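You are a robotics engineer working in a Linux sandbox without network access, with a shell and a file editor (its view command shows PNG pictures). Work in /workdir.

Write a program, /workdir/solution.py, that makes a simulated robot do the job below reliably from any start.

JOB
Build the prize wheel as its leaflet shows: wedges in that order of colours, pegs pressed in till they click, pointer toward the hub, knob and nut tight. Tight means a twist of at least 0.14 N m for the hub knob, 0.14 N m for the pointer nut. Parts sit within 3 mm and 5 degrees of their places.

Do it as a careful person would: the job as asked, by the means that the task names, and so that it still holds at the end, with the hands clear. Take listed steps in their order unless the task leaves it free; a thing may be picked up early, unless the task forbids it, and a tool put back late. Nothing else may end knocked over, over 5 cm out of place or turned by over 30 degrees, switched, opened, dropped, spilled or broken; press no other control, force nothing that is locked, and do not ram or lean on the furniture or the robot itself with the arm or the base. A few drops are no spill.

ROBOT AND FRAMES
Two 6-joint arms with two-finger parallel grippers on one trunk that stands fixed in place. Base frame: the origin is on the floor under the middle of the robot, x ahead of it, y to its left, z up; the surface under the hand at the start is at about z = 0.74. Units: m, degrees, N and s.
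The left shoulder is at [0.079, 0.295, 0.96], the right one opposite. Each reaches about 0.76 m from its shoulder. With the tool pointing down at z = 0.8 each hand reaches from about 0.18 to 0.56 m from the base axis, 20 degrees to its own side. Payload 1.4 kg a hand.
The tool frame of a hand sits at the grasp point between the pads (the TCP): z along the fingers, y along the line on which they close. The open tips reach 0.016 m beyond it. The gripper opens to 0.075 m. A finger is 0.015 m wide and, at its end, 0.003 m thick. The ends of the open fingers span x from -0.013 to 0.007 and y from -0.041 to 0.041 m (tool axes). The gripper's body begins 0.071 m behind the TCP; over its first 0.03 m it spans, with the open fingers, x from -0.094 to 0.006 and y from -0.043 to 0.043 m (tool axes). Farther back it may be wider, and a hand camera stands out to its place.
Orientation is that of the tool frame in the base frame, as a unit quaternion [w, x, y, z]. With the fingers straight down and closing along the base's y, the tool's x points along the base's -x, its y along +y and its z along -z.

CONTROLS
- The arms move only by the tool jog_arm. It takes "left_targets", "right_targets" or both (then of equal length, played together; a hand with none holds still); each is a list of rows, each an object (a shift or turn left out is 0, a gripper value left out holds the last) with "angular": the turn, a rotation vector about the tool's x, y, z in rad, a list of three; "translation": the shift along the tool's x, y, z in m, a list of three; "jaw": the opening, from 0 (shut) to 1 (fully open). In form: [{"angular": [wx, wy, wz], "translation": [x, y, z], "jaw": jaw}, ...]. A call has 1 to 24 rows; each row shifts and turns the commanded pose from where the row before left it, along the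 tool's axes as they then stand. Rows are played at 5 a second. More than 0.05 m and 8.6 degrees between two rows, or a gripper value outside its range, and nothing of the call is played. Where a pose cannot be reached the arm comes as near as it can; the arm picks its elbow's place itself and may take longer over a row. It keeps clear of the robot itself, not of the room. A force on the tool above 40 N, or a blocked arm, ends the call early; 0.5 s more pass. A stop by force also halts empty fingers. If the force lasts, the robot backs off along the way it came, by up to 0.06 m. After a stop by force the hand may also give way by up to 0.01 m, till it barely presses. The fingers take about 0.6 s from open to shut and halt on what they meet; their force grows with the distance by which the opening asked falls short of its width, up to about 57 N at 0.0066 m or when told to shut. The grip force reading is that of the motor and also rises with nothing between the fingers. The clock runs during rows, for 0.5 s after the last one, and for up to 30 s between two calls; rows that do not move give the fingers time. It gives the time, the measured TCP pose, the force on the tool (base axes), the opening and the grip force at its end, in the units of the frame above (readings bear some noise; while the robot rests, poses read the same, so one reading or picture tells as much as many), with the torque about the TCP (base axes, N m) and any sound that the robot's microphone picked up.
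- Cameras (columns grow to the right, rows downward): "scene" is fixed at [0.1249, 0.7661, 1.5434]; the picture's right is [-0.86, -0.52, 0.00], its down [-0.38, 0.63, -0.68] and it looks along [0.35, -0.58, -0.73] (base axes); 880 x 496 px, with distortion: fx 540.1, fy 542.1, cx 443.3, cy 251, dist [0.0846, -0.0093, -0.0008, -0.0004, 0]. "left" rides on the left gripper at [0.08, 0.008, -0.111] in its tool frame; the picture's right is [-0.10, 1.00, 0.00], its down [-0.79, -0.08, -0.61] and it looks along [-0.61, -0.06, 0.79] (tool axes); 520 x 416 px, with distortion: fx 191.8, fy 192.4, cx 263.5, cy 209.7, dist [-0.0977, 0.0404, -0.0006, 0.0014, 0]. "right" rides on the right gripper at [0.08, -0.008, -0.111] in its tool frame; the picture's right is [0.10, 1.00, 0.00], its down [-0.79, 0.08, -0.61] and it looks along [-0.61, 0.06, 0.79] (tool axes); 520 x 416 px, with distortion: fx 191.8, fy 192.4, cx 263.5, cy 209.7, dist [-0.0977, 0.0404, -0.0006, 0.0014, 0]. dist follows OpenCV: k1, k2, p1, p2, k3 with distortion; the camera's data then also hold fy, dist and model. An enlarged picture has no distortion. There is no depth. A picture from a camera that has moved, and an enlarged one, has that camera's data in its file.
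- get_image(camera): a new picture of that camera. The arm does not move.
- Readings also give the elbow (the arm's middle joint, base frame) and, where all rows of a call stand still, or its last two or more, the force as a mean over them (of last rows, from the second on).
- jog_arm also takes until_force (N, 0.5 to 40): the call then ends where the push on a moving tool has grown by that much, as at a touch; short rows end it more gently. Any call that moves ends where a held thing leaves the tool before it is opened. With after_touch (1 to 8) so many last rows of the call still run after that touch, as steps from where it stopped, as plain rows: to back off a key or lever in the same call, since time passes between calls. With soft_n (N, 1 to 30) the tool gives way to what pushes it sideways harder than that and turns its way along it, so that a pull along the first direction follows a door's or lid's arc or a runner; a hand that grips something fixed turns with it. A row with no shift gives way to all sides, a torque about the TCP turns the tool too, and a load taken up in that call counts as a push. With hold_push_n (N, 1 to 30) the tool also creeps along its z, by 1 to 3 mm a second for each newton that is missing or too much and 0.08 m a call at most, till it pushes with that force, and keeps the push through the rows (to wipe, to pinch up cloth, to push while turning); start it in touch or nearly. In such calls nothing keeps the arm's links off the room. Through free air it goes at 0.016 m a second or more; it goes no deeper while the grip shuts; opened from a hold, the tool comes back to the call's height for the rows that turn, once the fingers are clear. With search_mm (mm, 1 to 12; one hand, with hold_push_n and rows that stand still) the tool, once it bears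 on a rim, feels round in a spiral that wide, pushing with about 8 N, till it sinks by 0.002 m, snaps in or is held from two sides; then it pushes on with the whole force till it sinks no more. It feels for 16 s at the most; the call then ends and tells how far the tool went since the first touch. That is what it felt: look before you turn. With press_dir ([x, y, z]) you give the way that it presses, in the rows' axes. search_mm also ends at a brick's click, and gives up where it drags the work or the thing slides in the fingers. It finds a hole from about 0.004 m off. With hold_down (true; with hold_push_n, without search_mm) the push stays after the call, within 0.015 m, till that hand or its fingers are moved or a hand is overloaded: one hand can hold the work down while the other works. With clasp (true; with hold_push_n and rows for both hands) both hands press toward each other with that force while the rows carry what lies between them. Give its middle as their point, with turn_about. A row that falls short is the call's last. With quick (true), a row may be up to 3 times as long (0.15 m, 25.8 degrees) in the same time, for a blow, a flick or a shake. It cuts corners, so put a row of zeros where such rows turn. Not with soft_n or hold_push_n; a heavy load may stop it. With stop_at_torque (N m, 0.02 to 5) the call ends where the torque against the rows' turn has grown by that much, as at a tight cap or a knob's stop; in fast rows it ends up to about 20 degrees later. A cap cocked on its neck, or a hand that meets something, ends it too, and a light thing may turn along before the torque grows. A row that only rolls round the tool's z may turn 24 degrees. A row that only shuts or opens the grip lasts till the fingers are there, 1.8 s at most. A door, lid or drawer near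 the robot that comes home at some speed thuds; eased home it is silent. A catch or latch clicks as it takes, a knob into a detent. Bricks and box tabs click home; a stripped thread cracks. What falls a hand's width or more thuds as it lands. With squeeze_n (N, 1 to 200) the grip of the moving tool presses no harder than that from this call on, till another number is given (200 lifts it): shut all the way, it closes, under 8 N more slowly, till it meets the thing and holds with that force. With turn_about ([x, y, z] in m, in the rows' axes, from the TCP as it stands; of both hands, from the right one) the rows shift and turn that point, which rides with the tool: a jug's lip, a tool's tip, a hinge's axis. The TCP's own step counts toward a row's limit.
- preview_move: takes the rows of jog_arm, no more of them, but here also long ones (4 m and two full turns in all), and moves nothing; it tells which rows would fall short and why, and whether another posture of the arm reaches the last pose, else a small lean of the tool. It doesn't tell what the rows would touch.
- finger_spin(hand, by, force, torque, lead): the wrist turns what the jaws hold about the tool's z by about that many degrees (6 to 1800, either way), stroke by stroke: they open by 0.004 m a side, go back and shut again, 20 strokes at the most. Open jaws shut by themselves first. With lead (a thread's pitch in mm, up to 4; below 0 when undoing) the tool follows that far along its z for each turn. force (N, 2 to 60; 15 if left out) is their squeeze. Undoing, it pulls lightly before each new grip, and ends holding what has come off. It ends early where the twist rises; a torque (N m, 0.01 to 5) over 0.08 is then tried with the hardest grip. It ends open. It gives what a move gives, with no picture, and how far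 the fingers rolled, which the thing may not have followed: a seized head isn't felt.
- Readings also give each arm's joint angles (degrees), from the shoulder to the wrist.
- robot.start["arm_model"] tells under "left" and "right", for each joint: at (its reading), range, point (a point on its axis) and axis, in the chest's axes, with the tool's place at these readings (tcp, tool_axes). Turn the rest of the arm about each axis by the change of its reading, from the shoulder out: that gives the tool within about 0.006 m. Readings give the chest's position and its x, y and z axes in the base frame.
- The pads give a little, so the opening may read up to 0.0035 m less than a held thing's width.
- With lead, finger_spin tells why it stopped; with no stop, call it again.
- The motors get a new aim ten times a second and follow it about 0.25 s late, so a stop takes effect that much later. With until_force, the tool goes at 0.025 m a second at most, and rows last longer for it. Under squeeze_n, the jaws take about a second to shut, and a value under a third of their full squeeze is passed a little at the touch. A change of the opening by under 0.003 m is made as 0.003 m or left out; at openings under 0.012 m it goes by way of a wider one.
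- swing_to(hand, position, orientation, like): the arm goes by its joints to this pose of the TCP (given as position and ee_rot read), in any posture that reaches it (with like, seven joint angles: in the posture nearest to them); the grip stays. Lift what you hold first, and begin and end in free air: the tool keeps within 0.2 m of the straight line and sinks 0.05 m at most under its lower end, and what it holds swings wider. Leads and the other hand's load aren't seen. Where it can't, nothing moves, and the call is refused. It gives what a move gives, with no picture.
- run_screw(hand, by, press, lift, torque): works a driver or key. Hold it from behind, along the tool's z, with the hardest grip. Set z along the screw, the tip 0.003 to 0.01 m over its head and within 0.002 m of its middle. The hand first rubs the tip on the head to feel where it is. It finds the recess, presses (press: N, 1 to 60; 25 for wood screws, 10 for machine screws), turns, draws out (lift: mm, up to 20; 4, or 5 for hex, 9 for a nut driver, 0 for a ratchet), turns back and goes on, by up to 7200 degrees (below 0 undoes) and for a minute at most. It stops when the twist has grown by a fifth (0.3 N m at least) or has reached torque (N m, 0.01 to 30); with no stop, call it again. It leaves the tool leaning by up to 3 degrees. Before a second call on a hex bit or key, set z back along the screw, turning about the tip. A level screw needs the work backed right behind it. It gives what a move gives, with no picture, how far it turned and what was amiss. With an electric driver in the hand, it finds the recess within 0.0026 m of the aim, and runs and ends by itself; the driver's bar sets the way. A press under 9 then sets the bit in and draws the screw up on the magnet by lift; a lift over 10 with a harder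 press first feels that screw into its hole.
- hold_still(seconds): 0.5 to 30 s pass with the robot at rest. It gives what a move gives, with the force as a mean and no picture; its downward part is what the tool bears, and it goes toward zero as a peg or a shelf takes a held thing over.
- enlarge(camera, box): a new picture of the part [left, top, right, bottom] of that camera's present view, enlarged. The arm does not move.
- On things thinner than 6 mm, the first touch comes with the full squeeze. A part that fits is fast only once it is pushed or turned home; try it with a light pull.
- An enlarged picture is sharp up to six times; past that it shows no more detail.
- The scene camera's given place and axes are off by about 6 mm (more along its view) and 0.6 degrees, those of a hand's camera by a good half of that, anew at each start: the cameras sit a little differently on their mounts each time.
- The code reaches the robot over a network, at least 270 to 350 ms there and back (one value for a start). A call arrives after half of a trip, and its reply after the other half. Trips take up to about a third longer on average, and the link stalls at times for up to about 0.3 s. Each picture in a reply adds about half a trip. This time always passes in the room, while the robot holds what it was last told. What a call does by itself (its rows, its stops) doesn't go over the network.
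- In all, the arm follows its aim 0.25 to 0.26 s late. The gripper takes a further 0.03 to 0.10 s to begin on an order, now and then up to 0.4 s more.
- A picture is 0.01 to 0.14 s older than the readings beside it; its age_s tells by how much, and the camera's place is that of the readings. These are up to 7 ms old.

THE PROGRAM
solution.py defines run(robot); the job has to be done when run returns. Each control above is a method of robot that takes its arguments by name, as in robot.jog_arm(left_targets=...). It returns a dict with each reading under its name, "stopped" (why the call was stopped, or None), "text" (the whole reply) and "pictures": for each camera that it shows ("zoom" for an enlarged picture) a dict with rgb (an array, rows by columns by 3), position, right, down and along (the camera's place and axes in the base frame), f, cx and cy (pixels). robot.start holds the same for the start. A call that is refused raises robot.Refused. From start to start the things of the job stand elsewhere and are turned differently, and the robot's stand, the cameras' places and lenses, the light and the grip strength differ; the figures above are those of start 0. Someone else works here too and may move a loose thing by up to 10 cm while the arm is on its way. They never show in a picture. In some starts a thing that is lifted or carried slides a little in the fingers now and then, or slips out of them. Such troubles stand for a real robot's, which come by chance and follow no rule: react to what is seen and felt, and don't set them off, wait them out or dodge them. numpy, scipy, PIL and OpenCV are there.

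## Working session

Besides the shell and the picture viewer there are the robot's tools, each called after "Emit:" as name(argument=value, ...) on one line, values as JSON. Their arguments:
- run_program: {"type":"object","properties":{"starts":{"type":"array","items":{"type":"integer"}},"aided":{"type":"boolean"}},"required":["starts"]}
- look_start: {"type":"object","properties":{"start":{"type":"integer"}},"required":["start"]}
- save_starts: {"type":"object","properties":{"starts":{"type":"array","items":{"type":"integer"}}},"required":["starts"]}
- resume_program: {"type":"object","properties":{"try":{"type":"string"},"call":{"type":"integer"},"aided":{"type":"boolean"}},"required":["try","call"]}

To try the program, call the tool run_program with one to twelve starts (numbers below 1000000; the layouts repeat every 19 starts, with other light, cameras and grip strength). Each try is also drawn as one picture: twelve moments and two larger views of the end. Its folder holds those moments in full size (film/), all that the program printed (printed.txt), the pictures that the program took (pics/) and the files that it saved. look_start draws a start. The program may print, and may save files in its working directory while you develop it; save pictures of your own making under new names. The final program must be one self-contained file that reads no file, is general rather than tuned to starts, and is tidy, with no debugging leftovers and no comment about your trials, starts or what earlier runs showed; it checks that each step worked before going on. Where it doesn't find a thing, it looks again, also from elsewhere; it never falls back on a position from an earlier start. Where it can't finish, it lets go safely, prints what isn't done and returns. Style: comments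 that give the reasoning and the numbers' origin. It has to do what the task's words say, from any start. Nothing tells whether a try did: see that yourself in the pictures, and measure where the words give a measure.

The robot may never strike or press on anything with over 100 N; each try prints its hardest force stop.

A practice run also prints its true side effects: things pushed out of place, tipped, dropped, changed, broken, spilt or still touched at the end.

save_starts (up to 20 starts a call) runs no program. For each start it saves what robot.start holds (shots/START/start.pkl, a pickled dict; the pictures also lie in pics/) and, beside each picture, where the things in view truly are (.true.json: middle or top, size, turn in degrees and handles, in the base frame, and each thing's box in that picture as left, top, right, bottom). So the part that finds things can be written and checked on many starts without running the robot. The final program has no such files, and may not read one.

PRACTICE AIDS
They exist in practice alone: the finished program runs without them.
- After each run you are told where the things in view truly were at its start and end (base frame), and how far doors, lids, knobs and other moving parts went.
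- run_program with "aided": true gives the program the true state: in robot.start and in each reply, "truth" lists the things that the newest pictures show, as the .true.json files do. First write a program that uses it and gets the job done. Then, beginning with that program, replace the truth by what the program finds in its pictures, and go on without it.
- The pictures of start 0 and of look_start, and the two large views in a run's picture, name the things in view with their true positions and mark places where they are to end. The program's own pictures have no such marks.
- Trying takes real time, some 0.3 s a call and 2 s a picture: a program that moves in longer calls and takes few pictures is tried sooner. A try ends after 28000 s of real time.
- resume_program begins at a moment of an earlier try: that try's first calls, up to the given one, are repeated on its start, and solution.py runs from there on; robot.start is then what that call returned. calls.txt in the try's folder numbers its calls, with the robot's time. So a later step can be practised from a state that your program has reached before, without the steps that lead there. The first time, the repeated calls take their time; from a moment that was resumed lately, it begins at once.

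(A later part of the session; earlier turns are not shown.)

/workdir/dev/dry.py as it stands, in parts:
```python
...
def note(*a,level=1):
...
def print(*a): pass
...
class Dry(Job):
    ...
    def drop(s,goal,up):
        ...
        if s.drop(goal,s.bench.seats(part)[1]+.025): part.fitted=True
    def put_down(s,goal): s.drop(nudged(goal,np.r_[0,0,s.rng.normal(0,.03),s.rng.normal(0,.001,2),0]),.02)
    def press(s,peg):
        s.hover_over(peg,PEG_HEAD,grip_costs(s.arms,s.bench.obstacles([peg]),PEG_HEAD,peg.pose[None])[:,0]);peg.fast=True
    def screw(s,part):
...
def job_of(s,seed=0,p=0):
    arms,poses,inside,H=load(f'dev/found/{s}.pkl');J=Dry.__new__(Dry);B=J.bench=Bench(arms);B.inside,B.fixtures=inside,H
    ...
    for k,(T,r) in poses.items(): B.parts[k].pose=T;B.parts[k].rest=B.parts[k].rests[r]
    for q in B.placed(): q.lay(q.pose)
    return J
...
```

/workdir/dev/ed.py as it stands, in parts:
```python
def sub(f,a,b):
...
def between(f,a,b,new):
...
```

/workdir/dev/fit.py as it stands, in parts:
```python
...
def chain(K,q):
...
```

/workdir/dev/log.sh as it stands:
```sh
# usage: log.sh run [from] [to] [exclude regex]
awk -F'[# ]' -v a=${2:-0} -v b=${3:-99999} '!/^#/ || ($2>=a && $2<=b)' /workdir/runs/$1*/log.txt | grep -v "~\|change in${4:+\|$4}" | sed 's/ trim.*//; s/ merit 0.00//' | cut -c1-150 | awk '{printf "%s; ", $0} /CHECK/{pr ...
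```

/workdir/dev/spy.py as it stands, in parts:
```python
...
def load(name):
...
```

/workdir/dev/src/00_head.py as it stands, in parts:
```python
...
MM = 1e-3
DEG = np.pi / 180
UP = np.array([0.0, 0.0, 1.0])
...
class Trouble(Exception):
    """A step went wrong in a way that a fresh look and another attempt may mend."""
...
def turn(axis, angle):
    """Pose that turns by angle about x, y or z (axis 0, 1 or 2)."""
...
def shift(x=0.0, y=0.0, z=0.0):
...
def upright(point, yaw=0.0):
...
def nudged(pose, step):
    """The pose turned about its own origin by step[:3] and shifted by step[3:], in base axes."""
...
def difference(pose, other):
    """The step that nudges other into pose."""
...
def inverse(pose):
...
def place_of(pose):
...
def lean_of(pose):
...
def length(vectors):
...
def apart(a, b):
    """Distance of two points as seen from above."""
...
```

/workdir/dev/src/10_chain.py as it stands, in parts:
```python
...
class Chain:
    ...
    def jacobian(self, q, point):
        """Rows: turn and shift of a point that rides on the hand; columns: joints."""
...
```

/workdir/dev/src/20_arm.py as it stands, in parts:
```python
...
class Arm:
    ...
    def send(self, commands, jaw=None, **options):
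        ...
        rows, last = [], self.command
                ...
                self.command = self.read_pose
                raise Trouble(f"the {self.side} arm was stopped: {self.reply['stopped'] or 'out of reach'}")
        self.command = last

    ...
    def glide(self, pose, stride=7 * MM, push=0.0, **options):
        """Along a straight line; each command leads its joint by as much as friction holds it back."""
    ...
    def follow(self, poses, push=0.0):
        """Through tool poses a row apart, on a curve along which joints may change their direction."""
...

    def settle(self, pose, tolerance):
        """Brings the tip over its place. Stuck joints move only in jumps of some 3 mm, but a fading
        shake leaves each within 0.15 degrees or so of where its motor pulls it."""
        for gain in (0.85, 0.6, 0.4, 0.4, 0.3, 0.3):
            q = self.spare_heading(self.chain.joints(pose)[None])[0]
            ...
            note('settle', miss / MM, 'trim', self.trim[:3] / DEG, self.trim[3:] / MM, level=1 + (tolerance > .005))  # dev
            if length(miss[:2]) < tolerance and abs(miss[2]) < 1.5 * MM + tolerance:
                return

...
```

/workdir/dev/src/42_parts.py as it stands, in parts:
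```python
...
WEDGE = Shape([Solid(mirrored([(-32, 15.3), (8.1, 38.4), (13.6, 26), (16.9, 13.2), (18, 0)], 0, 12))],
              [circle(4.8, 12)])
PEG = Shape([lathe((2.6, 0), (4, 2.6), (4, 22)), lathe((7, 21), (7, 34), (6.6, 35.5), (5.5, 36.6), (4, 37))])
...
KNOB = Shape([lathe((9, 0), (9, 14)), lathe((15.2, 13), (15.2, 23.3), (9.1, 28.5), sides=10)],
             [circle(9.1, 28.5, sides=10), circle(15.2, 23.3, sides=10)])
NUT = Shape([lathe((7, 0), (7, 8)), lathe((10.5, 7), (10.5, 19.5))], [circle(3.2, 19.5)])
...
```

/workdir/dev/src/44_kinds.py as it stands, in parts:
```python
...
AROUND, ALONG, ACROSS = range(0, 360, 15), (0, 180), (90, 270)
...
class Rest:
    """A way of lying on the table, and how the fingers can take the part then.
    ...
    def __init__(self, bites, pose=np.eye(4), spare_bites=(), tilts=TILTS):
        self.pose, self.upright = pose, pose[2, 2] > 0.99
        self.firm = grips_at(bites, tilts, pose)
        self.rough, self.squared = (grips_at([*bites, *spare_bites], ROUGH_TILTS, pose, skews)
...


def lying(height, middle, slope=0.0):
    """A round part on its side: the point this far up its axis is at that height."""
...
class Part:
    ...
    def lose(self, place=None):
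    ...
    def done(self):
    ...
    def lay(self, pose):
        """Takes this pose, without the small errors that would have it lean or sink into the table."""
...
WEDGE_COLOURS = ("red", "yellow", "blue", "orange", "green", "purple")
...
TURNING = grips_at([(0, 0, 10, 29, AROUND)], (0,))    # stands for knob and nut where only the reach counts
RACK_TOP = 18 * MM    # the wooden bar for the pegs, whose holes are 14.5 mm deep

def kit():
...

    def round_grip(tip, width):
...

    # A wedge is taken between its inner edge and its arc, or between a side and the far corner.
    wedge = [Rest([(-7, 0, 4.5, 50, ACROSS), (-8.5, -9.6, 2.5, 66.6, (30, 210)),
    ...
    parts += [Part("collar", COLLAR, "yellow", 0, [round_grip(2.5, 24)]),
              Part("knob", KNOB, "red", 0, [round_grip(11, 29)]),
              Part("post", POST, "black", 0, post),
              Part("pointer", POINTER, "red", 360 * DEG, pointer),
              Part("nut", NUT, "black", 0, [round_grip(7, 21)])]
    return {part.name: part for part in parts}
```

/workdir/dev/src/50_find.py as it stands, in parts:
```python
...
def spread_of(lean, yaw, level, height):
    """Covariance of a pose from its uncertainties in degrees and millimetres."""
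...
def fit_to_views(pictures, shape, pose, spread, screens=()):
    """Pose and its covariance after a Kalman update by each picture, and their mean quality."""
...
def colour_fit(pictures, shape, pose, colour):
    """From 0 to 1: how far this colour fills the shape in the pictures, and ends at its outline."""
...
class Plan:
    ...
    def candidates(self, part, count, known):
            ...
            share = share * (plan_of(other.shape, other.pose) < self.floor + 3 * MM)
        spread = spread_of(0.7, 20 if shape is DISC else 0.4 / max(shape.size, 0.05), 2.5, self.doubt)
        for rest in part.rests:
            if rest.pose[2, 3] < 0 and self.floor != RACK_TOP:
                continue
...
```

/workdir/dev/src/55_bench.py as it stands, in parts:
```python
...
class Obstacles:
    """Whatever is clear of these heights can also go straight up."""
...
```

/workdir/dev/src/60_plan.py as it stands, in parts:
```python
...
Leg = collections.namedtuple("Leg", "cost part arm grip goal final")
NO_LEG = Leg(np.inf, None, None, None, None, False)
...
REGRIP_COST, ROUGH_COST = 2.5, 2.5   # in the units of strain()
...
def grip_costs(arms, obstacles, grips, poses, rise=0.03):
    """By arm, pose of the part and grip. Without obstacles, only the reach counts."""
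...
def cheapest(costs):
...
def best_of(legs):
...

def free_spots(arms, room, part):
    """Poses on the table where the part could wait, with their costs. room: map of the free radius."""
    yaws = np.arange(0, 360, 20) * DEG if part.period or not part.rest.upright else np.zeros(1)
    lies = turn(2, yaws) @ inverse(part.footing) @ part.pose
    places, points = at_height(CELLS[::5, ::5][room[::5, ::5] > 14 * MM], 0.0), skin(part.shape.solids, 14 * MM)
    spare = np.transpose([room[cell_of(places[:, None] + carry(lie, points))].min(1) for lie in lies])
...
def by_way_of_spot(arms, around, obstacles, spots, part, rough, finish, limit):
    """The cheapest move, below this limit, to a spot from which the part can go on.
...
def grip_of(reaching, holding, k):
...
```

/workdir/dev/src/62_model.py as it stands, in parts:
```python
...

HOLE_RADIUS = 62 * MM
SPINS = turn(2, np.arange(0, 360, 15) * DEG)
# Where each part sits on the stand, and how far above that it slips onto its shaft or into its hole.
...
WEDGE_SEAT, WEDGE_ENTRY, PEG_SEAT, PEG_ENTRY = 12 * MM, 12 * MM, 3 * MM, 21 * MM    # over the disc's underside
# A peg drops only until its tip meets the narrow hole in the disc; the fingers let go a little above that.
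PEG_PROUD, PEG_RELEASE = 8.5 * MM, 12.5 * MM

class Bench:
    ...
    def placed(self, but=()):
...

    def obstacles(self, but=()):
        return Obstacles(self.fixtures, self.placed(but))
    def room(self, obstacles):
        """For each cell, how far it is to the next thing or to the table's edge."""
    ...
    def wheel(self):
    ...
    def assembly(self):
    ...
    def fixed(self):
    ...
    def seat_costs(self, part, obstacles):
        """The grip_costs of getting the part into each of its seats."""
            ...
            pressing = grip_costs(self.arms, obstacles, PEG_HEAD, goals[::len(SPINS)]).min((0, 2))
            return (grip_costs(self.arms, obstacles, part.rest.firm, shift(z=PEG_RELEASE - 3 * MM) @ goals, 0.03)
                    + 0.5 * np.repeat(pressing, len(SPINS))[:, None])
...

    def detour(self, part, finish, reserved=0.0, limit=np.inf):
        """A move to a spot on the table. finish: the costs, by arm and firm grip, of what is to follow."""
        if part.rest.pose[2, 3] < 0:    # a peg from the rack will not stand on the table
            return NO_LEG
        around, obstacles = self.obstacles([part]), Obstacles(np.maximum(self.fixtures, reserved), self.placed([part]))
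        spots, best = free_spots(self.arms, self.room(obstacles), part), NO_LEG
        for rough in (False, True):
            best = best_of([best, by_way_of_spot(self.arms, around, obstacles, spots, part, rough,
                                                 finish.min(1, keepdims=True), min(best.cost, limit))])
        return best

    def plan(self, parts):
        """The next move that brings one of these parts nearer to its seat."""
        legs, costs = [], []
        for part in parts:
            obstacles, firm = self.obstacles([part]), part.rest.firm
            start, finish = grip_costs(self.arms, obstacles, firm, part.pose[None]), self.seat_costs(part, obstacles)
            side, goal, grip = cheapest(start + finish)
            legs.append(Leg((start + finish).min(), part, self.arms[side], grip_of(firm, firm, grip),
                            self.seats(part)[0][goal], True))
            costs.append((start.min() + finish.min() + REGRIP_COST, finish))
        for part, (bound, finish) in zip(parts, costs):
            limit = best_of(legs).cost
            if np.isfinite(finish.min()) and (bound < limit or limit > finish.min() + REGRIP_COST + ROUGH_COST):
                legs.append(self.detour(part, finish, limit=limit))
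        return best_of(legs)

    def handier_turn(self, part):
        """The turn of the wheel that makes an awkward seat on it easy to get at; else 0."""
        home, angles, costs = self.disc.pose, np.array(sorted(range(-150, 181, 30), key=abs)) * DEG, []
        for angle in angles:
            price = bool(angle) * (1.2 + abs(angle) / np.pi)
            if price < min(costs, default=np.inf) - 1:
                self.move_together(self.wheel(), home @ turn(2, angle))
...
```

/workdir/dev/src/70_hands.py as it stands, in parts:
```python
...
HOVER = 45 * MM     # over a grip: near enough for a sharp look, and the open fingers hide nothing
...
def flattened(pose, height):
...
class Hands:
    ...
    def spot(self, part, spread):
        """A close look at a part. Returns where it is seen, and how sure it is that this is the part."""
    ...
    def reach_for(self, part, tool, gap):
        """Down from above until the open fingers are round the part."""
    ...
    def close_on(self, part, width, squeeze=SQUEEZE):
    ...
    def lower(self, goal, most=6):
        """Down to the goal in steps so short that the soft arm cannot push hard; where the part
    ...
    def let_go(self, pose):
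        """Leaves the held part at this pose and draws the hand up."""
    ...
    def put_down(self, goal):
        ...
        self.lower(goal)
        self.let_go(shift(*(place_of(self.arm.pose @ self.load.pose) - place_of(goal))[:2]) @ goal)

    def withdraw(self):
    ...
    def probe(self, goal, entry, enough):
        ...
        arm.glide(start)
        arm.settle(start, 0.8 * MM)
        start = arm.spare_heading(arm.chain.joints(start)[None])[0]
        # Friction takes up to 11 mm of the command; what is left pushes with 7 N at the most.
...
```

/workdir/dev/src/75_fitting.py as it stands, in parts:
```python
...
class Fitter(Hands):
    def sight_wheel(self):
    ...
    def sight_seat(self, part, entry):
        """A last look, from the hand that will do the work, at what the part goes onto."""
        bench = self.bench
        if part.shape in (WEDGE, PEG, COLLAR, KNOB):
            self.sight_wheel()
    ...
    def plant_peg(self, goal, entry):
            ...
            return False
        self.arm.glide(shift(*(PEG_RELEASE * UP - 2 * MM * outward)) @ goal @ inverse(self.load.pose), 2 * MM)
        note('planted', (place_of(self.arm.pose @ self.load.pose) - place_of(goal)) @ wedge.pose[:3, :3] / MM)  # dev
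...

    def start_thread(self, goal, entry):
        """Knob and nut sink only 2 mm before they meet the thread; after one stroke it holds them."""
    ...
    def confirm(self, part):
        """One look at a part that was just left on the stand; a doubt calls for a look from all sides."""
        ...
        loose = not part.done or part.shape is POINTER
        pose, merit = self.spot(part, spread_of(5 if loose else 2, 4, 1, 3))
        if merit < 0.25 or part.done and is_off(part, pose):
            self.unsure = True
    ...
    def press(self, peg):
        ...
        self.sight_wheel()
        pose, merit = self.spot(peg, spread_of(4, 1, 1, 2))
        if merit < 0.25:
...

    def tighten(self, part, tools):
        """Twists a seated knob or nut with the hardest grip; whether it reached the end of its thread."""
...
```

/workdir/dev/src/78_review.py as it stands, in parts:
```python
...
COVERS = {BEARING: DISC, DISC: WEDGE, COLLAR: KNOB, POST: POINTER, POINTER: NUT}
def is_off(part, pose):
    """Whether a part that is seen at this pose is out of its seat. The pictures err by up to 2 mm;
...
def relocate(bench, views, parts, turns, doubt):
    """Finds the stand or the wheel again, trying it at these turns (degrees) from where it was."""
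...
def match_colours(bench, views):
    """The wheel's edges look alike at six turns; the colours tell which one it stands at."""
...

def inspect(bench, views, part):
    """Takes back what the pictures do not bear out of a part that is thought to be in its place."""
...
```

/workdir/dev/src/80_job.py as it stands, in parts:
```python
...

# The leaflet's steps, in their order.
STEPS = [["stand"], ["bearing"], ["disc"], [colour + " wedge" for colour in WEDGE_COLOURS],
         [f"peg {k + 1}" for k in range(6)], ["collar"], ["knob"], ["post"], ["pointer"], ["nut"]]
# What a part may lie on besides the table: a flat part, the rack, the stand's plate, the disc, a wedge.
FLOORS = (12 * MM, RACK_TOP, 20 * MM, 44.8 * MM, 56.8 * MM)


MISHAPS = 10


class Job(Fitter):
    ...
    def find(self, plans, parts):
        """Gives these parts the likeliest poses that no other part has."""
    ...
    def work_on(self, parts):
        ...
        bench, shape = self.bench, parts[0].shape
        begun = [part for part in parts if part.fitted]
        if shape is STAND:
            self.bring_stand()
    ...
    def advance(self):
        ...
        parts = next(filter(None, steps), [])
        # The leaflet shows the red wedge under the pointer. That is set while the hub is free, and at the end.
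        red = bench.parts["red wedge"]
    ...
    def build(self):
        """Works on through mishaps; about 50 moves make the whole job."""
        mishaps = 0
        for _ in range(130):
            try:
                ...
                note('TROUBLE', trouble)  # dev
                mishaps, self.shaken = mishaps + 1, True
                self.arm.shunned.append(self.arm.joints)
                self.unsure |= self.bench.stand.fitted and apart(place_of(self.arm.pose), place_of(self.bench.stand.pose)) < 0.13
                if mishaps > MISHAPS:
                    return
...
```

```bash
cd /workdir; bash dev/log.sh 043_start28 140 215 "inspect.*wedge" | cut -c1-1500; echo; bash dev/log.sh 043_start30 170 200 | cut -c1-1500;  bash dev/log.sh 043_start30 318 425 "inspect [rbg]" | cut -c1-1500; bash dev/log.sh 043_start30 480 506 "inspect" | cut -c1-1500; grep -h "inspect\|spot" runs/042_start24/log.txt | grep "knob\|nut\|post\|pointer\|collar" | cut -c1-60 | tr '\n' ';'
```

```text
#140 settle [-1.8 2.1 -5.2]; settle [-0.8 0.9 -3.2]; settle [0.0 0.0 0.4]; reach peg 3 [0.2 -0.0 4.2]; settle [2.3 -2.6 8.7]; settle [0.4 -0.2 -0.9]; gap 12.80 of 14.00; held peg 3 q 0.86 [0.2 -0.0 -0.0] [0.4 0.7 0.1]; lower 14.43 -> 0.49 push 0.00 [-1.9 1.2] 0.80; CHECKPOINT; 
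#152 SITE [445.9 -122.9 0.7] []; HOVER stand right 1.22; sight stand q 0.61 [0.0 -0.1 0.6] [2.3 1.4 0.7]; settle [2.0 0.9 2.3]; settle [0.3 -0.1 -2.7]; reach stand [-0.2 0.1 3.2]; settle [-1.4 -0.1 -1.4]; gap 9.60 of 10.00; T stand(468,-149,50 y-88 t0); T stand(460,-153,50 y-87 t0); slid [-6.7 4.2 -3.9 -1.0 -1.2 -0.8]; sight stand q 0.67 [0.1 -0.0 3.4] [-2.5 -0.9 -1.0]; CHECKPOINT; 
#169 PLAN bearing right cost 12.09 final False tilt 50.00 width 32.00 span 32.00; spot bearing q 0.79 merit 0.39 [-0.1 0.3 0.7] [4.3 0.0 1.1]; settle [-0.7 -0.1 -2.3]; reach bearing [3.0 0.9 7.8]; settle [-0.8 -0.2 -0.5]; gap 31.00 of 32.00; held bearing q 0.86 [-0.2 -0.1 0.1] [-0.0 -1.0 0.3]; lower 20.66 -> 4.56 push 0.00 [-2.1 -1.9] 0.30; lower 4.56 -> 0.17 push 0.00 [-0.0 0.1] 2.10; CHECKPOINT; 
#184 PLAN bearing right cost 0.25 final True tilt 16.00 width 32.00 span 32.00; spot bearing q 0.63 merit 0.59 [0.1 -0.1 0.9] [-0.9 2.4 0.4]; settle [-3.1 -1.9 -4.0]; settle [0.0 -1.0 -1.5]; reach bearing [-0.8 -1.4 -0.2]; gap 31.00 of 32.00; held bearing q 0.84 [-0.2 0.9 0.0] [0.7 -1.2 -0.4]; sight stand q 0.76 [0.1 0.1 -0.0] [0.3 0.6 -0.2]; settle [0.1 0.3 -0.3]; probe sunk 2.96 [-0.6 -0.3] [-1.9 -0.9 0.5]; probe sunk 5.28 [-0.3 -0.1] [-0.5 0.6 0.9]; lower 58.42 -> 42.66 push 0.00 [0.7 0.0] 2.00; lower 42.66 -> 28.84 push 0.00 [0.8 -0.0] 0.90; lower 28.84 -> 13.96 push 0.00 [0.8 -0.3] 1.20; lower 13.96 -> -0.19 push 0.00 [0.8 -0.5] 1.30; T bearing(457,-127,27 y0 t0); spot bearing q 0.80 merit 0.72 [0.0 -0.6 0.4] [0.3 -0.4 -0.9]; CHECKPOINT; 
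#207 PLAN disc left cost 1.24 final True tilt 37.00 width 28.00 span 28.00; spot disc q 0.75 merit 0.69 [-0.0 -0.1 0.1] [3.3 0.9 1.3]; settle [-3.0 1.7 -7.6]; settle [1.3 0.0 2.0]; 

#170 T stand(378,-92,51 y-89 t0); slid [10.1 -12.2 8.1 5.0 1.1 0.6]; sight stand q 0.71 [0.1 -0.2 0.9] [-0.2 -0.4 -1.7]; CHECKPOINT; 
#173 PLAN bearing left cost 0.06 final True tilt 8.00 width 32.00 span 32.00; spot bearing q 0.64 merit 0.60 [-0.0 -0.1 -0.7] [-0.0 -0.5 0.3]; settle [-0.9 0.6 -1.4]; reach bearing [0.2 0.2 2.0]; gap 30.90 of 32.00; HEARD/STOP None stopped in row 6 (left hand): the held thing left the tool; the commanded pose is now the measured one; TEXT ['t: 474.5', "left joints allow a turn about the tool's z of: [120.0, -120.0]", 'stopped in row 6 (left hand): the held thing left the tool;; TROUBLE the left arm was stopped: stopped in row 6 (left hand): the held thing left the tool; the commanded pose is now the measured one; CHECKPOINT; 
#193 found bearing 0.71 [494.3 179.3 -0.3] 0; CHECKPOINT; 
#193 PLAN bearing left cost 0.30 final True tilt 8.00 width 32.00 span 32.00; spot bearing q 0.62 merit 0.58 [0.1 -0.1 -0.2] [-0.9 -1.0 -0.1]; settle [-1.9 0.5 -2.0]; settle [0.6 -0.0 1.3]; reach bearing [1.3 -0.1 1.4]; 
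#318 held green wedge q 0.70 [0.1 -0.0 -0.1] [-0.7 -0.6 1.3]; sight disc q 0.59 [-0.0 0.0 -0.0] [0.3 0.1 -0.1]; settle [-1.4 -0.4 0.3]; settle [0.5 -0.2 0.2]; lower 16.18 -> 0.69 push 0.00 [1.1 0.1] 4.20; wedge in [-0.8 12.8 -0.7 0.6 0.1 0.8]; spot green wedge q 0.82 merit 0.79 [-0.3 0.5 -0.4] [-0.1 -0.3 -0.8]; CHECKPOINT; 
#327 turn costs [0.9]; PLAN yellow wedge right cost 1.39 final True tilt 0.00 width 50.00 span 50.00; spot yellow wedge q 0.87 merit 0.86 [-0.0 -0.0 0.4] [-0.4 -1.1 0.1]; settle [-0.5 -0.5 -0.0]; reach yellow wedge [-0.3 -0.4 1.4]; gap 48.90 of 50.00; held yellow wedge q 0.77 [0.4 0.3 0.3] [-0.3 1.0 -0.6]; sight disc q 0.51 [-0.0 0.1 -0.4] [0.8 -0.1 -0.3]; settle [-0.2 -0.3 -1.5]; lower 14.50 -> 4.26 push 0.00 [-0.8 -1.1] 2.90; lower 4.26 -> 4.15 push 0.00 [-0.7 -0.9] 3.20; lower 4.15 -> 2.98 push 3.00 [-1.2 -1.0] 6.20; T disc(377,-66,49 y179 t1) wedge(435,-66,50 y-1 t1) wedge(407,-19,54 y60 t5); lower 2.98 -> 0.71 push 6.00 [-2.1 -1.2] 7.00; wedge in [5.2 -17.0 0.8 0.3 -1.1 3.5]; spot yellow wedge q 0.87 merit 0.85 [-3.6 -1.3 0.1] [1.7 -2.0 3.3]; CHECKPOINT; 
#358 relocate disc 0.49 [0.1 -0.1 -1.2] [-1.4 0.0 -0.1]; relocate stand 0.58 [0.5 0.3 0.2] [0.4 0.4 -0.0]; inspect yellow wedge 0.76 0.95 [-3.5 -2.2 0.9] [1.8 -1.8 2.8]; CHECKPOINT; 
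#358 turn costs [0.9]; PLAN yellow wedge right cost 1.80 final True tilt 4.09 width 50.00 span 50.00; spot yellow wedge q 0.85 merit 0.84 [-0.0 -0.1 0.2] [-0.1 0.0 0.3]; settle [-1.6 -0.5 0.0]; settle [-1.0 -0.4 -0.7]; reach yellow wedge [-0.6 -0.5 0.3]; T wedge(406,-22,54 y60 t4); gap 48.90 of 50.00; held yellow wedge q 0.77 [-0.3 -0.4 -0.4] [0.3 -0.6 -0.6]; sight disc q 0.63 [-0.1 0.0 0.1] [-0.4 -0.1 -0.1]; settle [-2.1 -0.9 -4.3]; settle [-0.6 -0.4 -2.2]; lower 13.81 -> 0.80 push 0.00 [0.5 0.7] 1.50; wedge in [7.2 -8.1 1.8 -0.7 -1.3 0.8]; spot yellow wedge q 0.88 merit 0.86 [0.2 -0.4 0.5] [-0.9 -0.2 0.3]; CHECKPOINT; 
#378 turn costs [0.7]; PLAN purple wedge right cost 3.58 final False tilt 0.00 width 66.60 span 66.60; spot purple wedge q 0.87 merit 0.84 [-0.1 -0.1 -0.1] [-0.2 -0.3 -0.2]; settle [-3.1 -0.3 -2.8]; settle [-0.2 0.0 2.1]; reach purple wedge [0.9 0.2 1.9]; gap 65.40 of 66.60; held purple wedge q 0.87 [-0.0 -0.5 0.2] [0.3 -0.6 -0.3]; lower 18.23 -> 4.43 push 0.00 [2.8 0.1] 2.20; lower 4.43 -> -0.66 push 0.00 [-0.3 -0.4] 2.50; CHECKPOINT; 
#393 turn costs [0.7]; PLAN purple wedge right cost 0.75 final True tilt 0.00 width 50.00 span 50.00; spot purple wedge q 0.78 merit 0.75 [-0.1 0.1 0.5] [-0.6 -0.9 -0.3]; settle [1.5 0.3 1.1]; settle [-1.7 -0.3 -1.3]; settle [1.0 0.1 0.8]; reach purple wedge [0.1 0.0 0.9]; gap 48.90 of 50.00; HEARD/STOP None stopped in row 5 (right hand): the held thing left the tool; the commanded pose is now the measured one; TEXT ['t: 986.0', "right joints allow a turn about the tool's z of: [80.0, -160.0]", 'stopped in row 5 (right hand): the held thing left the tool; TROUBLE the right arm was stopped: stopped in row 5 (right hand): the held thing left the tool; the commanded pose is now the measured one; CHECKPOINT; 
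#415 found purple wedge 0.73 [440.1 -233.3 0.1] 0; CHECKPOINT; 
#415 turn costs [0.8]; PLAN purple wedge right cost 0.84 final True tilt 0.00 width 50.00 span 50.00; spot purple wedge q 0.88 merit 0.85 [0.2 -0.1 -0.0] [0.1 -0.9 0.1]; settle [-1.0 0.1 -0.4]; reach purple wedge [3.5 1.2 2.6]; settle [1.1 -0.2 -1.0]; gap 48.90 of 50.00; 
#482 relocate disc 0.57 [0.1 0.1 -0.7] [0.6 -2.2 -0.4]; relocate stand 0.59 [0.1 -0.4 -0.3] [-0.0 -0.0 -0.5]; CHECKPOINT; 
#482 turn costs [0.0]; PLAN peg 6 left cost 0.18 final True tilt 0.00 width 14.00 span 14.00; spot peg 6 q 0.97 merit 0.91 [0.1 -0.2 1.5] [-0.6 0.8 0.1]; settle [0.1 0.4 0.1]; reach peg 6 [-0.2 0.6 1.4]; gap 12.60 of 14.00; held peg 6 q 0.81 [-0.4 -0.4 0.2] [-0.4 -0.1 -0.2]; sight disc q 0.56 [-0.1 -0.0 0.1] [0.5 2.5 0.1]; spot orange wedge q 0.82 merit 0.75 [0.2 -0.1 0.4] [0.3 -0.1 -0.2]; settle [-1.6 1.7 -1.7]; settle [0.6 -1.6 1.1]; settle [0.3 -1.1 3.0]; settle [1.2 -2.5 2.1]; settle [-1.1 1.5 -3.6]; settle [-2.2 3.9 -3.5]; T wedge(352,-18,51 y118 t0) peg(315,-63,72 y0 t1); probe sunk 3.24 [-1.0 1.9] [-1.4 3.7 -0.4]; T wedge(435,-69,51 y-3 t0) wedge(407,-21,51 y57 t0) wedge(402,-115,51 y-63 t0) peg(315,-63,70 y0 t1); probe sunk 5.33 [-0.9 1.8] [1.7 -1.2 1.1]; planted [-0.1 -1.1 15.4]; 
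#58 spot collar q 0.66 merit 0.62 [-0.1 -0.1 -0.5] [2.0 -0.1;#72 spot knob q 0.93 merit 0.92 [0.1 -0.1 -6.8] [1.4 -0.5 -0;#786 spot collar q 0.75 merit 0.69 [0.1 -0.4 0.8] [-0.7 -1.0;#804 spot collar q 0.82 merit 0.70 [0.4 -0.2 -0.3] [-0.6 0.3;#808 spot knob q 0.91 merit 0.91 [-0.1 0.2 0.3] [-0.4 -1.0 -;#837 spot knob q 0.81 merit 0.61 [0.1 -0.7 -13.6] [-1.3 0.3 ;#1030 spot knob q 0.85 merit 0.78 [0.4 -0.1 -8.0] [0.2 -0.8 ;#1035 spot post q 0.85 merit 0.82 [-0.1 -0.2 0.2] [1.1 1.2 0;#1053 spot post q 0.85 merit 0.83 [-0.9 0.3 1.4] [-0.2 0.6 0;#1076 spot post q 0.86 merit 0.79 [-0.7 1.6 -1.2] [0.7 0.8 -;#1081 spot pointer q 0.92 merit 0.91 [-0.1 0.2 0.3] [-0.9 -1;#1100 spot pointer q 0.93 merit 0.93 [0.5 -0.9 0.0] [2.4 -1.;#1118 spot pointer q 0.83 merit 0.48 [-10.4 -0.9 -0.1] [-0.3;#1121 spot nut q 0.67 merit 0.65 [0.1 -0.2 -1.2] [-0.2 -0.3 ;#1143 spot nut q 0.67 merit 0.62 [-0.7 -0.6 -0.5] [-1.5 -0.8;#1370 spot nut q 0.70 merit 0.61 [0.2 -0.4 -1.0] [-0.7 -0.6 ;#1379 inspect knob 0.70 0.96 off 0.45 [0.2 -0.2 -6.7] [0.3 0;#1379 inspect nut 0.59 0.90 off 0.61 [-0.4 -0.3 0.6] [-0.3 0;
```

```bash
cd /workdir; cat > dev/e.py <<'EOF'
exec(open('dev/ed.py').read())
# settle along the arc
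f='src/20_arm.py'
sub(f,'''    def settle(self, pose, tolerance):
        """Brings the tip over its place. Stuck joints move only in jumps of some 3 mm, but a fading
        shake leaves each within 0.15 degrees or so of where its motor pulls it."""
''','''    def settle(self, pose, tolerance, arc=UP):
        """Brings the tip over its place, or onto the arc that leads down to it. Stuck joints move only
        in jumps of some 3 mm, but a fading shake leaves each within 0.2 degrees of where its motor pulls it."""
''')
sub(f,'''            if length(miss[:2]) < tolerance and abs(miss[2]) < 1.5 * MM + tolerance:
''','''            if length(miss - miss[2] * arc) < tolerance and abs(miss[2]) < 2.2 * MM + tolerance:
''')
f='src/70_hands.py'
sub(f,'''        arm.settle(start, 0.8 * MM)
''','''        arm.settle(start, 0.8 * MM, -arm.chain.jacobian(q, place_of(start @ self.load.pose))[3:] @ per_metre)
''')
sub(f,'''        self.let_go(shift(*(place_of(self.arm.pose @ self.load.pose) - place_of(goal))[:2]) @ goal)
''','''        part = self.load.part
        self.let_go(shift(*(place_of(self.arm.pose @ self.load.pose) - place_of(goal))[:2]) @ goal)
        part.rest = max(part.rests, key=lambda rest: rest.pose[2, :3] @ goal[2, :3])
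        part.pose = flattened(part.footing, 0.0) @ part.rest.pose
''')
f='src/75_fitting.py'
between(f,'        self.arm.glide(shift(*(PEG_RELEASE','    def start_thread','''        # Let go any higher, it would topple.
        return self.lower(shift(*((PEG_PROUD + 1.5 * MM) * UP - 1.5 * MM * outward)) @ goal, 3) < 3 * MM

''')
sub(f,'''spread_of(5 if loose else 2, 4, 1, 3))
        if merit < 0.25 or''','''spread_of(5 if loose else 2, 4, 1.5, 3))
        if merit < 0.42 or''')
between(f,'        pose, merit = self.spot(peg','    def tighten','''        pose, merit = self.spot(peg, spread_of(4, 1, 1.5, 2))
        if merit < 0.42:
            raise Trouble(f"the {peg.name} is not in its hole")
        # A peg that leans has its head off the hole. The fingers right it along their closing line;
        # of its lean across that line, the hand has to take account.
        seat, head = disc.pose @ seat, shift(z=0.03)
        self.reach_for(peg, shift(*(place_of(pose @ head) - place_of(seat @ head))) @ seat @ hold, gap)
        self.close_on(peg, width, 200)
        closing = (seat @ hold)[:3, 1]
        lean = np.cross(UP, pose[:3, 2]) @ closing * closing
        home = nudged(seat @ head, np.r_[-0.7 * lean, 0, 0, 0]) @ inverse(head) @ hold
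        note('lean', np.cross(UP, pose[:3, 2]) / DEG, lean / DEG, 'foot', (place_of(pose) - place_of(seat)) / MM)  # dev
        arm.heard, arm.tip, peg.pose = "", place_of(inverse(hold) @ head), seat
        proud = is_off(peg, pose)
        if proud and apart(place_of(pose), place_of(seat)) > 1.8 * MM:
            arm.glide(shift(z=PEG_PROUD + 2 * MM) @ home, 2 * MM)
        try:
            for push in (6, 14, 20, 25):    # a straight peg clicks at 15 to 19 N
                arm.glide(home, 3 * MM, push)
                note('push', push, difference(arm.pose, home)[3:] / MM, arm.force[2])  # dev
                if "snap" in arm.heard:
                    break
        finally:    # one that was down already has clicked before
            peg.fast = "snap" in arm.heard or not proud
            peg.pose, arm.tip = seat if peg.fast else pose, np.zeros(3)
        arm.glide(home, 3 * MM)
        arm.grip(gap)
        arm.glide(shift(z=HOVER) @ arm.pose)
        if not peg.fast:
            raise Trouble(f"the {peg.name} did not click")
        self.sight_wheel()
        self.confirm(peg)

''')
f='src/62_model.py'
sub(f,'''# A peg drops only until its tip meets the narrow hole in the disc; the fingers let go a little above that.
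PEG_PROUD, PEG_RELEASE = 8.5 * MM, 12.5 * MM''','''PEG_PROUD = 8.5 * MM    # a peg drops only until its tip meets the narrow hole in the disc''')
sub(f,'shift(z=PEG_RELEASE - 3 * MM) @ goals','shift(z=PEG_PROUD + 1 * MM) @ goals')
between(f,'    def detour','    def handier_turn','''    def detour(self, part, finish, reserved=0.0, limit=np.inf):
        """A move to a spot on the table. finish: the costs, by arm and firm grip, of what is to follow."""
        if part.rest.hanging:    # it would not stand on the table
            return NO_LEG
        around, obstacles = self.obstacles([part]), Obstacles(np.maximum(self.fixtures, reserved), self.placed([part]))
        spots, best = free_spots(self.arms, self.room(obstacles), part, part.rest.pose), NO_LEG
        for rough in (False, True):
            best = best_of([best, by_way_of_spot(self.arms, around, obstacles, spots, part, rough,
                                                 finish.min(1, keepdims=True), min(best.cost, limit))])
        return best

    def plan(self, parts):
        """The next move that brings one of these parts nearer to its seat."""
        legs, costs = [], []
        for part in parts:
            obstacles, firm = self.obstacles([part]), part.rest.firm
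            start = grip_costs(self.arms, obstacles, firm, part.pose[None])
            toppled = part.shape in (KNOB, NUT) and not part.rest.upright
            if toppled:
                goals, prices = free_spots(self.arms, self.room(obstacles), part, RIGHTED)
                finish = grip_costs(self.arms, obstacles, firm, goals) + prices[:, None]
            else:
                goals, finish = self.seats(part)[0], self.seat_costs(part, obstacles)
            side, goal, grip = cheapest(start + finish)
            legs.append(Leg((start + finish).min(), part, self.arms[side], grip_of(firm, firm, grip), goals[goal], not toppled))
            costs.append((start.min() + finish.min() + REGRIP_COST, finish))
        for part, (bound, finish) in zip(parts, costs):
            limit = best_of(legs).cost
            if np.isfinite(finish.min()) and (bound < limit or limit > finish.min() + REGRIP_COST + ROUGH_COST):
                legs.append(self.detour(part, finish, limit=limit))
        return best_of(legs)

''')
f='src/60_plan.py'
sub(f,'''def free_spots(arms, room, part):
    """Poses on the table where the part could wait, with their costs. room: map of the free radius."""
    yaws = np.arange(0, 360, 20) * DEG if part.period or not part.rest.upright else np.zeros(1)
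    lies = turn(2, yaws) @ inverse(part.footing) @ part.pose
''','''def free_spots(arms, room, part, lie):
    """Poses on the table where the part could lie like this, with their costs. room: map of the free radius."""
    lies = turn(2, np.arange(0, 360, 20 if part.period or not part.rest.upright else 360) * DEG) @ lie
''')
f='src/44_kinds.py'
sub(f,'''        self.pose, self.upright = pose, pose[2, 2] > 0.99
''','''        self.pose, self.upright, self.hanging = pose, pose[2, 2] > 0.99, pose[2, 3] < 0
''')
sub(f,'''RACK_TOP = 18''','''# The hand can turn a toppled knob or nut by 76 degrees; from there it rocks onto its foot by itself.
RIGHTED = shift(z=2.5 * MM) @ turn(1, 14 * DEG)
RACK_TOP = 18''')
sub(f,'''    # A wedge is taken''','''    def threaded(tip, width, middle, top):
        low = width / 2 - 7
        spare = [(0, 0, low, width, ALONG), (top / 2 - middle, 0, low, top, ACROSS)]
        return [round_grip(tip, width), Rest([(0, 0, low, width, (0,))], lying(width / 2, middle), spare, (-28,))]

    # A wedge is taken''')
sub(f,'0, [round_grip(11, 29)]),','0, threaded(11, 29, 18, 28.5)),')
sub(f,'0, [round_grip(7, 21)])]','0, threaded(7, 21, 13, 19.5))]')
sub('src/50_find.py','if rest.pose[2, 3] < 0 and self.floor != RACK_TOP:','if rest.hanging and self.floor != RACK_TOP:')
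sub('src/50_find.py','spread = spread_of(0.7, 20 if','spread = spread_of(5 if self.floor else 0.7, 20 if')
f='src/78_review.py'
between(f,'def inspect(',None,'''def refit(bench, views, part, pose, spread):
    """Where a part on the stand is seen near this pose, and how sure that is (1: barely enough)."""
    screens = [(other.shape, other.pose) for other in bench.assembly() if other is not part]
    seen, _, quality = fit_to_views(views, part.shape, pose, spread, screens)
    merit = quality * colour_fit(views, part.shape, seen, part.colour)
    note('inspect', part.name, quality, merit, difference(seen, pose)[:3] / DEG, difference(seen, pose)[3:] / MM)  # dev
    return seen, merit / (0.42 if part.shape is PEG else 0.2)    # the wedges' white lettering looks half like a peg


def inspect(bench, views, part):
    """Takes back what the pictures do not bear out of a part that is thought to be in its place."""
    spread = spread_of(3, 4, 2, 3) if part.shape is WEDGE or not part.done else spread_of(1, 4, 1, 4)
    pose, merit = refit(bench, views, part, part.pose, spread)
    pinned = part.shape is WEDGE and any(other.shape is PEG and apart(place_of(other.pose), place_of(part.pose)) < 0.02
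                                         for other in bench.wheel())
    if merit < 1:
        if not part.fast and not pinned:
            part.lose()
    elif part.shape in (PEG, KNOB, NUT):
        if not part.fast or pose[2, 3] - part.pose[2, 3] > 4 * MM:
            part.pose, part.fast = pose, False
    elif is_off(part, pose) and not pinned:
        part.pose, part.fitted = pose, False


def look_in_seats(bench, views, part):
    """A missing part may have dropped into its place, or nearly."""
    seats = bench.seats(part)[0][::1 if part.shape is WEDGE else len(SPINS)]
    guesses = [(0, 3), (10, 5), (14, 14)] if part.shape is PEG else [(0, 3), (6, 6)]    # height and doubt of the lean
    finds = [(*refit(bench, views, part, shift(z=height * MM) @ seat, spread_of(lean, 4, 2, 2.5)), seat)
             for seat in seats for height, lean in guesses]
    pose, merit, part.pose = max(finds, key=lambda find: find[1])
    if merit < 1.2:
        part.pose = None
    elif part.shape in (PEG, KNOB, NUT):
        part.pose, part.fitted = pose, True
    elif is_off(part, pose):
        part.pose, part.rest = pose, part.rests[0]
    else:
        part.fitted = True


def review(bench, views):
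    if bench.disc.fitted:
        relocate(bench, views, bench.wheel(), [0, 30], 6)
        match_colours(bench, views)
    relocate(bench, views, bench.fixed(), [0, 40, -40, 80, -80], 0.7 if bench.disc.fitted else 6)
    shapes = {part.shape for part in bench.assembly()}
    for part in bench.assembly()[1:]:
        if COVERS.get(part.shape) not in shapes:
            inspect(bench, views, part)
    for part in bench.due():
        if part.pose is None:
            look_in_seats(bench, views, part)
''')
f='src/80_job.py'
between(f,"# The leaflet's steps","# What a part may lie on","")
sub('src/62_model.py','''HOLE_RADIUS = 62 * MM
''','''# The leaflet's steps, in their order.
STEPS = [["stand"], ["bearing"], ["disc"], [colour + " wedge" for colour in WEDGE_COLOURS],
         [f"peg {k + 1}" for k in range(6)], ["collar"], ["knob"], ["post"], ["pointer"], ["nut"]]
HOLE_RADIUS = 62 * MM
''')
sub('src/62_model.py','''    def obstacles(self''','''    def due(self):
        """The parts that are left of the first step that is not done."""
        return next(filter(None, ([self.parts[name] for name in step if not self.parts[name].done] for step in STEPS)), [])

    def obstacles(self''')
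between(f,"        bench = self.bench\n        steps = [[","        # The leaflet shows the red","        bench, parts = self.bench, self.bench.due()\n")
sub(f,'''        begun = [part for part in parts if part.fitted]
''','''        for part in parts:    # a peg that has keeled over in its hole is taken out and put in again
            if shape is PEG and part.fitted and lean_of(part.pose) > 15 * DEG:
                part.fitted, part.rest = False, part.rests[1]
        begun = [part for part in parts if part.fitted]
''')
sub(f,'''MISHAPS = 10
''','''MISHAPS, REPEATS = 25, 4    # in all, and of the same one
''')
sub(f,'        mishaps = 0\n','        mishaps = collections.Counter()\n')
sub(f,'mishaps, self.shaken = mishaps + 1, True','mishaps[str(trouble)] += 1\n                self.shaken = True')
sub(f,'if mishaps > MISHAPS:','if sum(mishaps.values()) > MISHAPS or mishaps[str(trouble)] > REPEATS:')
sub('src/20_arm.py','''raise Trouble(f"the {self.side} arm was stopped: {self.reply['stopped'] or 'out of reach'}")''','''raise Trouble(f"the {self.side} arm was stopped at {self.reply['t']:.0f} s: {self.reply['stopped'] or 'out of reach'}")''')
sub('dry.py',"def put_down(s,goal): s.drop(nudged(goal,np.r_[0,0,s.rng.normal(0,.03),s.rng.normal(0,.001,2),0]),.02)","""def put_down(s,goal):
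        part=s.drop(nudged(goal,np.r_[0,0,s.rng.normal(0,.03),s.rng.normal(0,.001,2),0]),.02)
        if part: part.rest = max(part.rests, key=lambda rest: rest.pose[2, :3] @ goal[2, :3]);part.pose = flattened(part.footing, 0.0) @ part.rest.pose""")
sub('dry.py',"    for q in B.placed(): q.lay(q.pose)","""    if os.getenv('TOPPLE'):
        for k in ('knob','nut','post'): q=B.parts[k];q.rest=q.rests[1];q.pose=upright(place_of(q.pose),J.rng.uniform(0,7))@q.rest.pose
    for q in B.placed(): q.lay(q.pose)""")
EOF
python dev/e.py; grep -n "'t'\|\"t\"" dev/*.py | head -3; python - <<'EOF'
import pickle;d=pickle.load(open('/workdir/shots/0/start.pkl','rb'));print(list(d))
EOF
export OMP_NUM_THREADS=1; (TOPPLE=1 timeout 500 python dev/dry.py 0 0 1 7 8 > dev/o1 2>&1 &  timeout 500 python dev/stock.py 0 2 8 11 12 > dev/o2 2>&1; wait); cat dev/o1 dev/o2
```

```text
dev/e.py:211:sub('src/20_arm.py','''raise Trouble(f"the {self.side} arm was stopped: {self.reply['stopped'] or 'out of reach'}")''','''raise Trouble(f"the {self.side} arm was stopped at {self.reply['t']:.0f} s: {self.reply['stopped'] or 'out of reach'}")''')
dev/kin0.py:62:        print(tag,'t=%.1f'%r['t'],'p',p,'err mm',np.round((p-s.p)*1e3,1),'deg',np.round(np.degrees(logr(R@s.R.T)),1),'F',r[k+'_contact_force'],'M',r[k+'_moment'],'gap',r[k+'_finger_gap'],r[k+'_grasp_force'],'q',r[k+'_joint angles'],r['stopped'],list(r.get('pictures',{})))
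['stopped', 'text', 't', 'left_position', 'left_ee_rot', 'left_contact_force', 'left_moment', 'left_finger_gap', 'left_grasp_force', 'left_joint angles', 'left_elbow', 'right_position', 'right_ee_rot', 'right_contact_force', 'right_moment', 'right_finger_gap', 'right_grasp_force', 'right_joint angles', 'right_elbow', 'chest position', 'chest axes', 'pictures', 'arm_model']
1 OK t26 [40. -7.] 31 postL> p6L> p1R> p5L> knobL>(8)s nutL>(8) bearingR discL greenR yellowR blueR redR purpleR orangeR p2L p1R p6L p3L p5L p4L turn-150 collarR knobL>s knobL> knobL> knobR postR pointerR nutL> nutL> nutR
7 OK t21 [42. -4.] 28 postL> p6R> nutL>(8) bearingR discL blueR yellowR redR greenR purpleR orangeR p6R p1R p4L p3L p5R>(8)w37 p5R p2L>(10)w37 p2L turn-135 collarR knobR> knobR postL pointerL nutL> nutL> nutR
8 FAIL t24 [ 47. -12.] 27 collarR> bearingR> orangeL> pointerL> p1R> bearingR discL blueR purpleR orangeL> orangeL greenR> greenR turn-29 yellowR redR>(9)/46 redR p6R p3L p5L p1R p4L p2L>(7) p2L turn89 collarR 
  !! no hand can move the knob as it has to
0 t15 []
2 t14 []
8 t14 []
11 t20 []
12 t16 []
```

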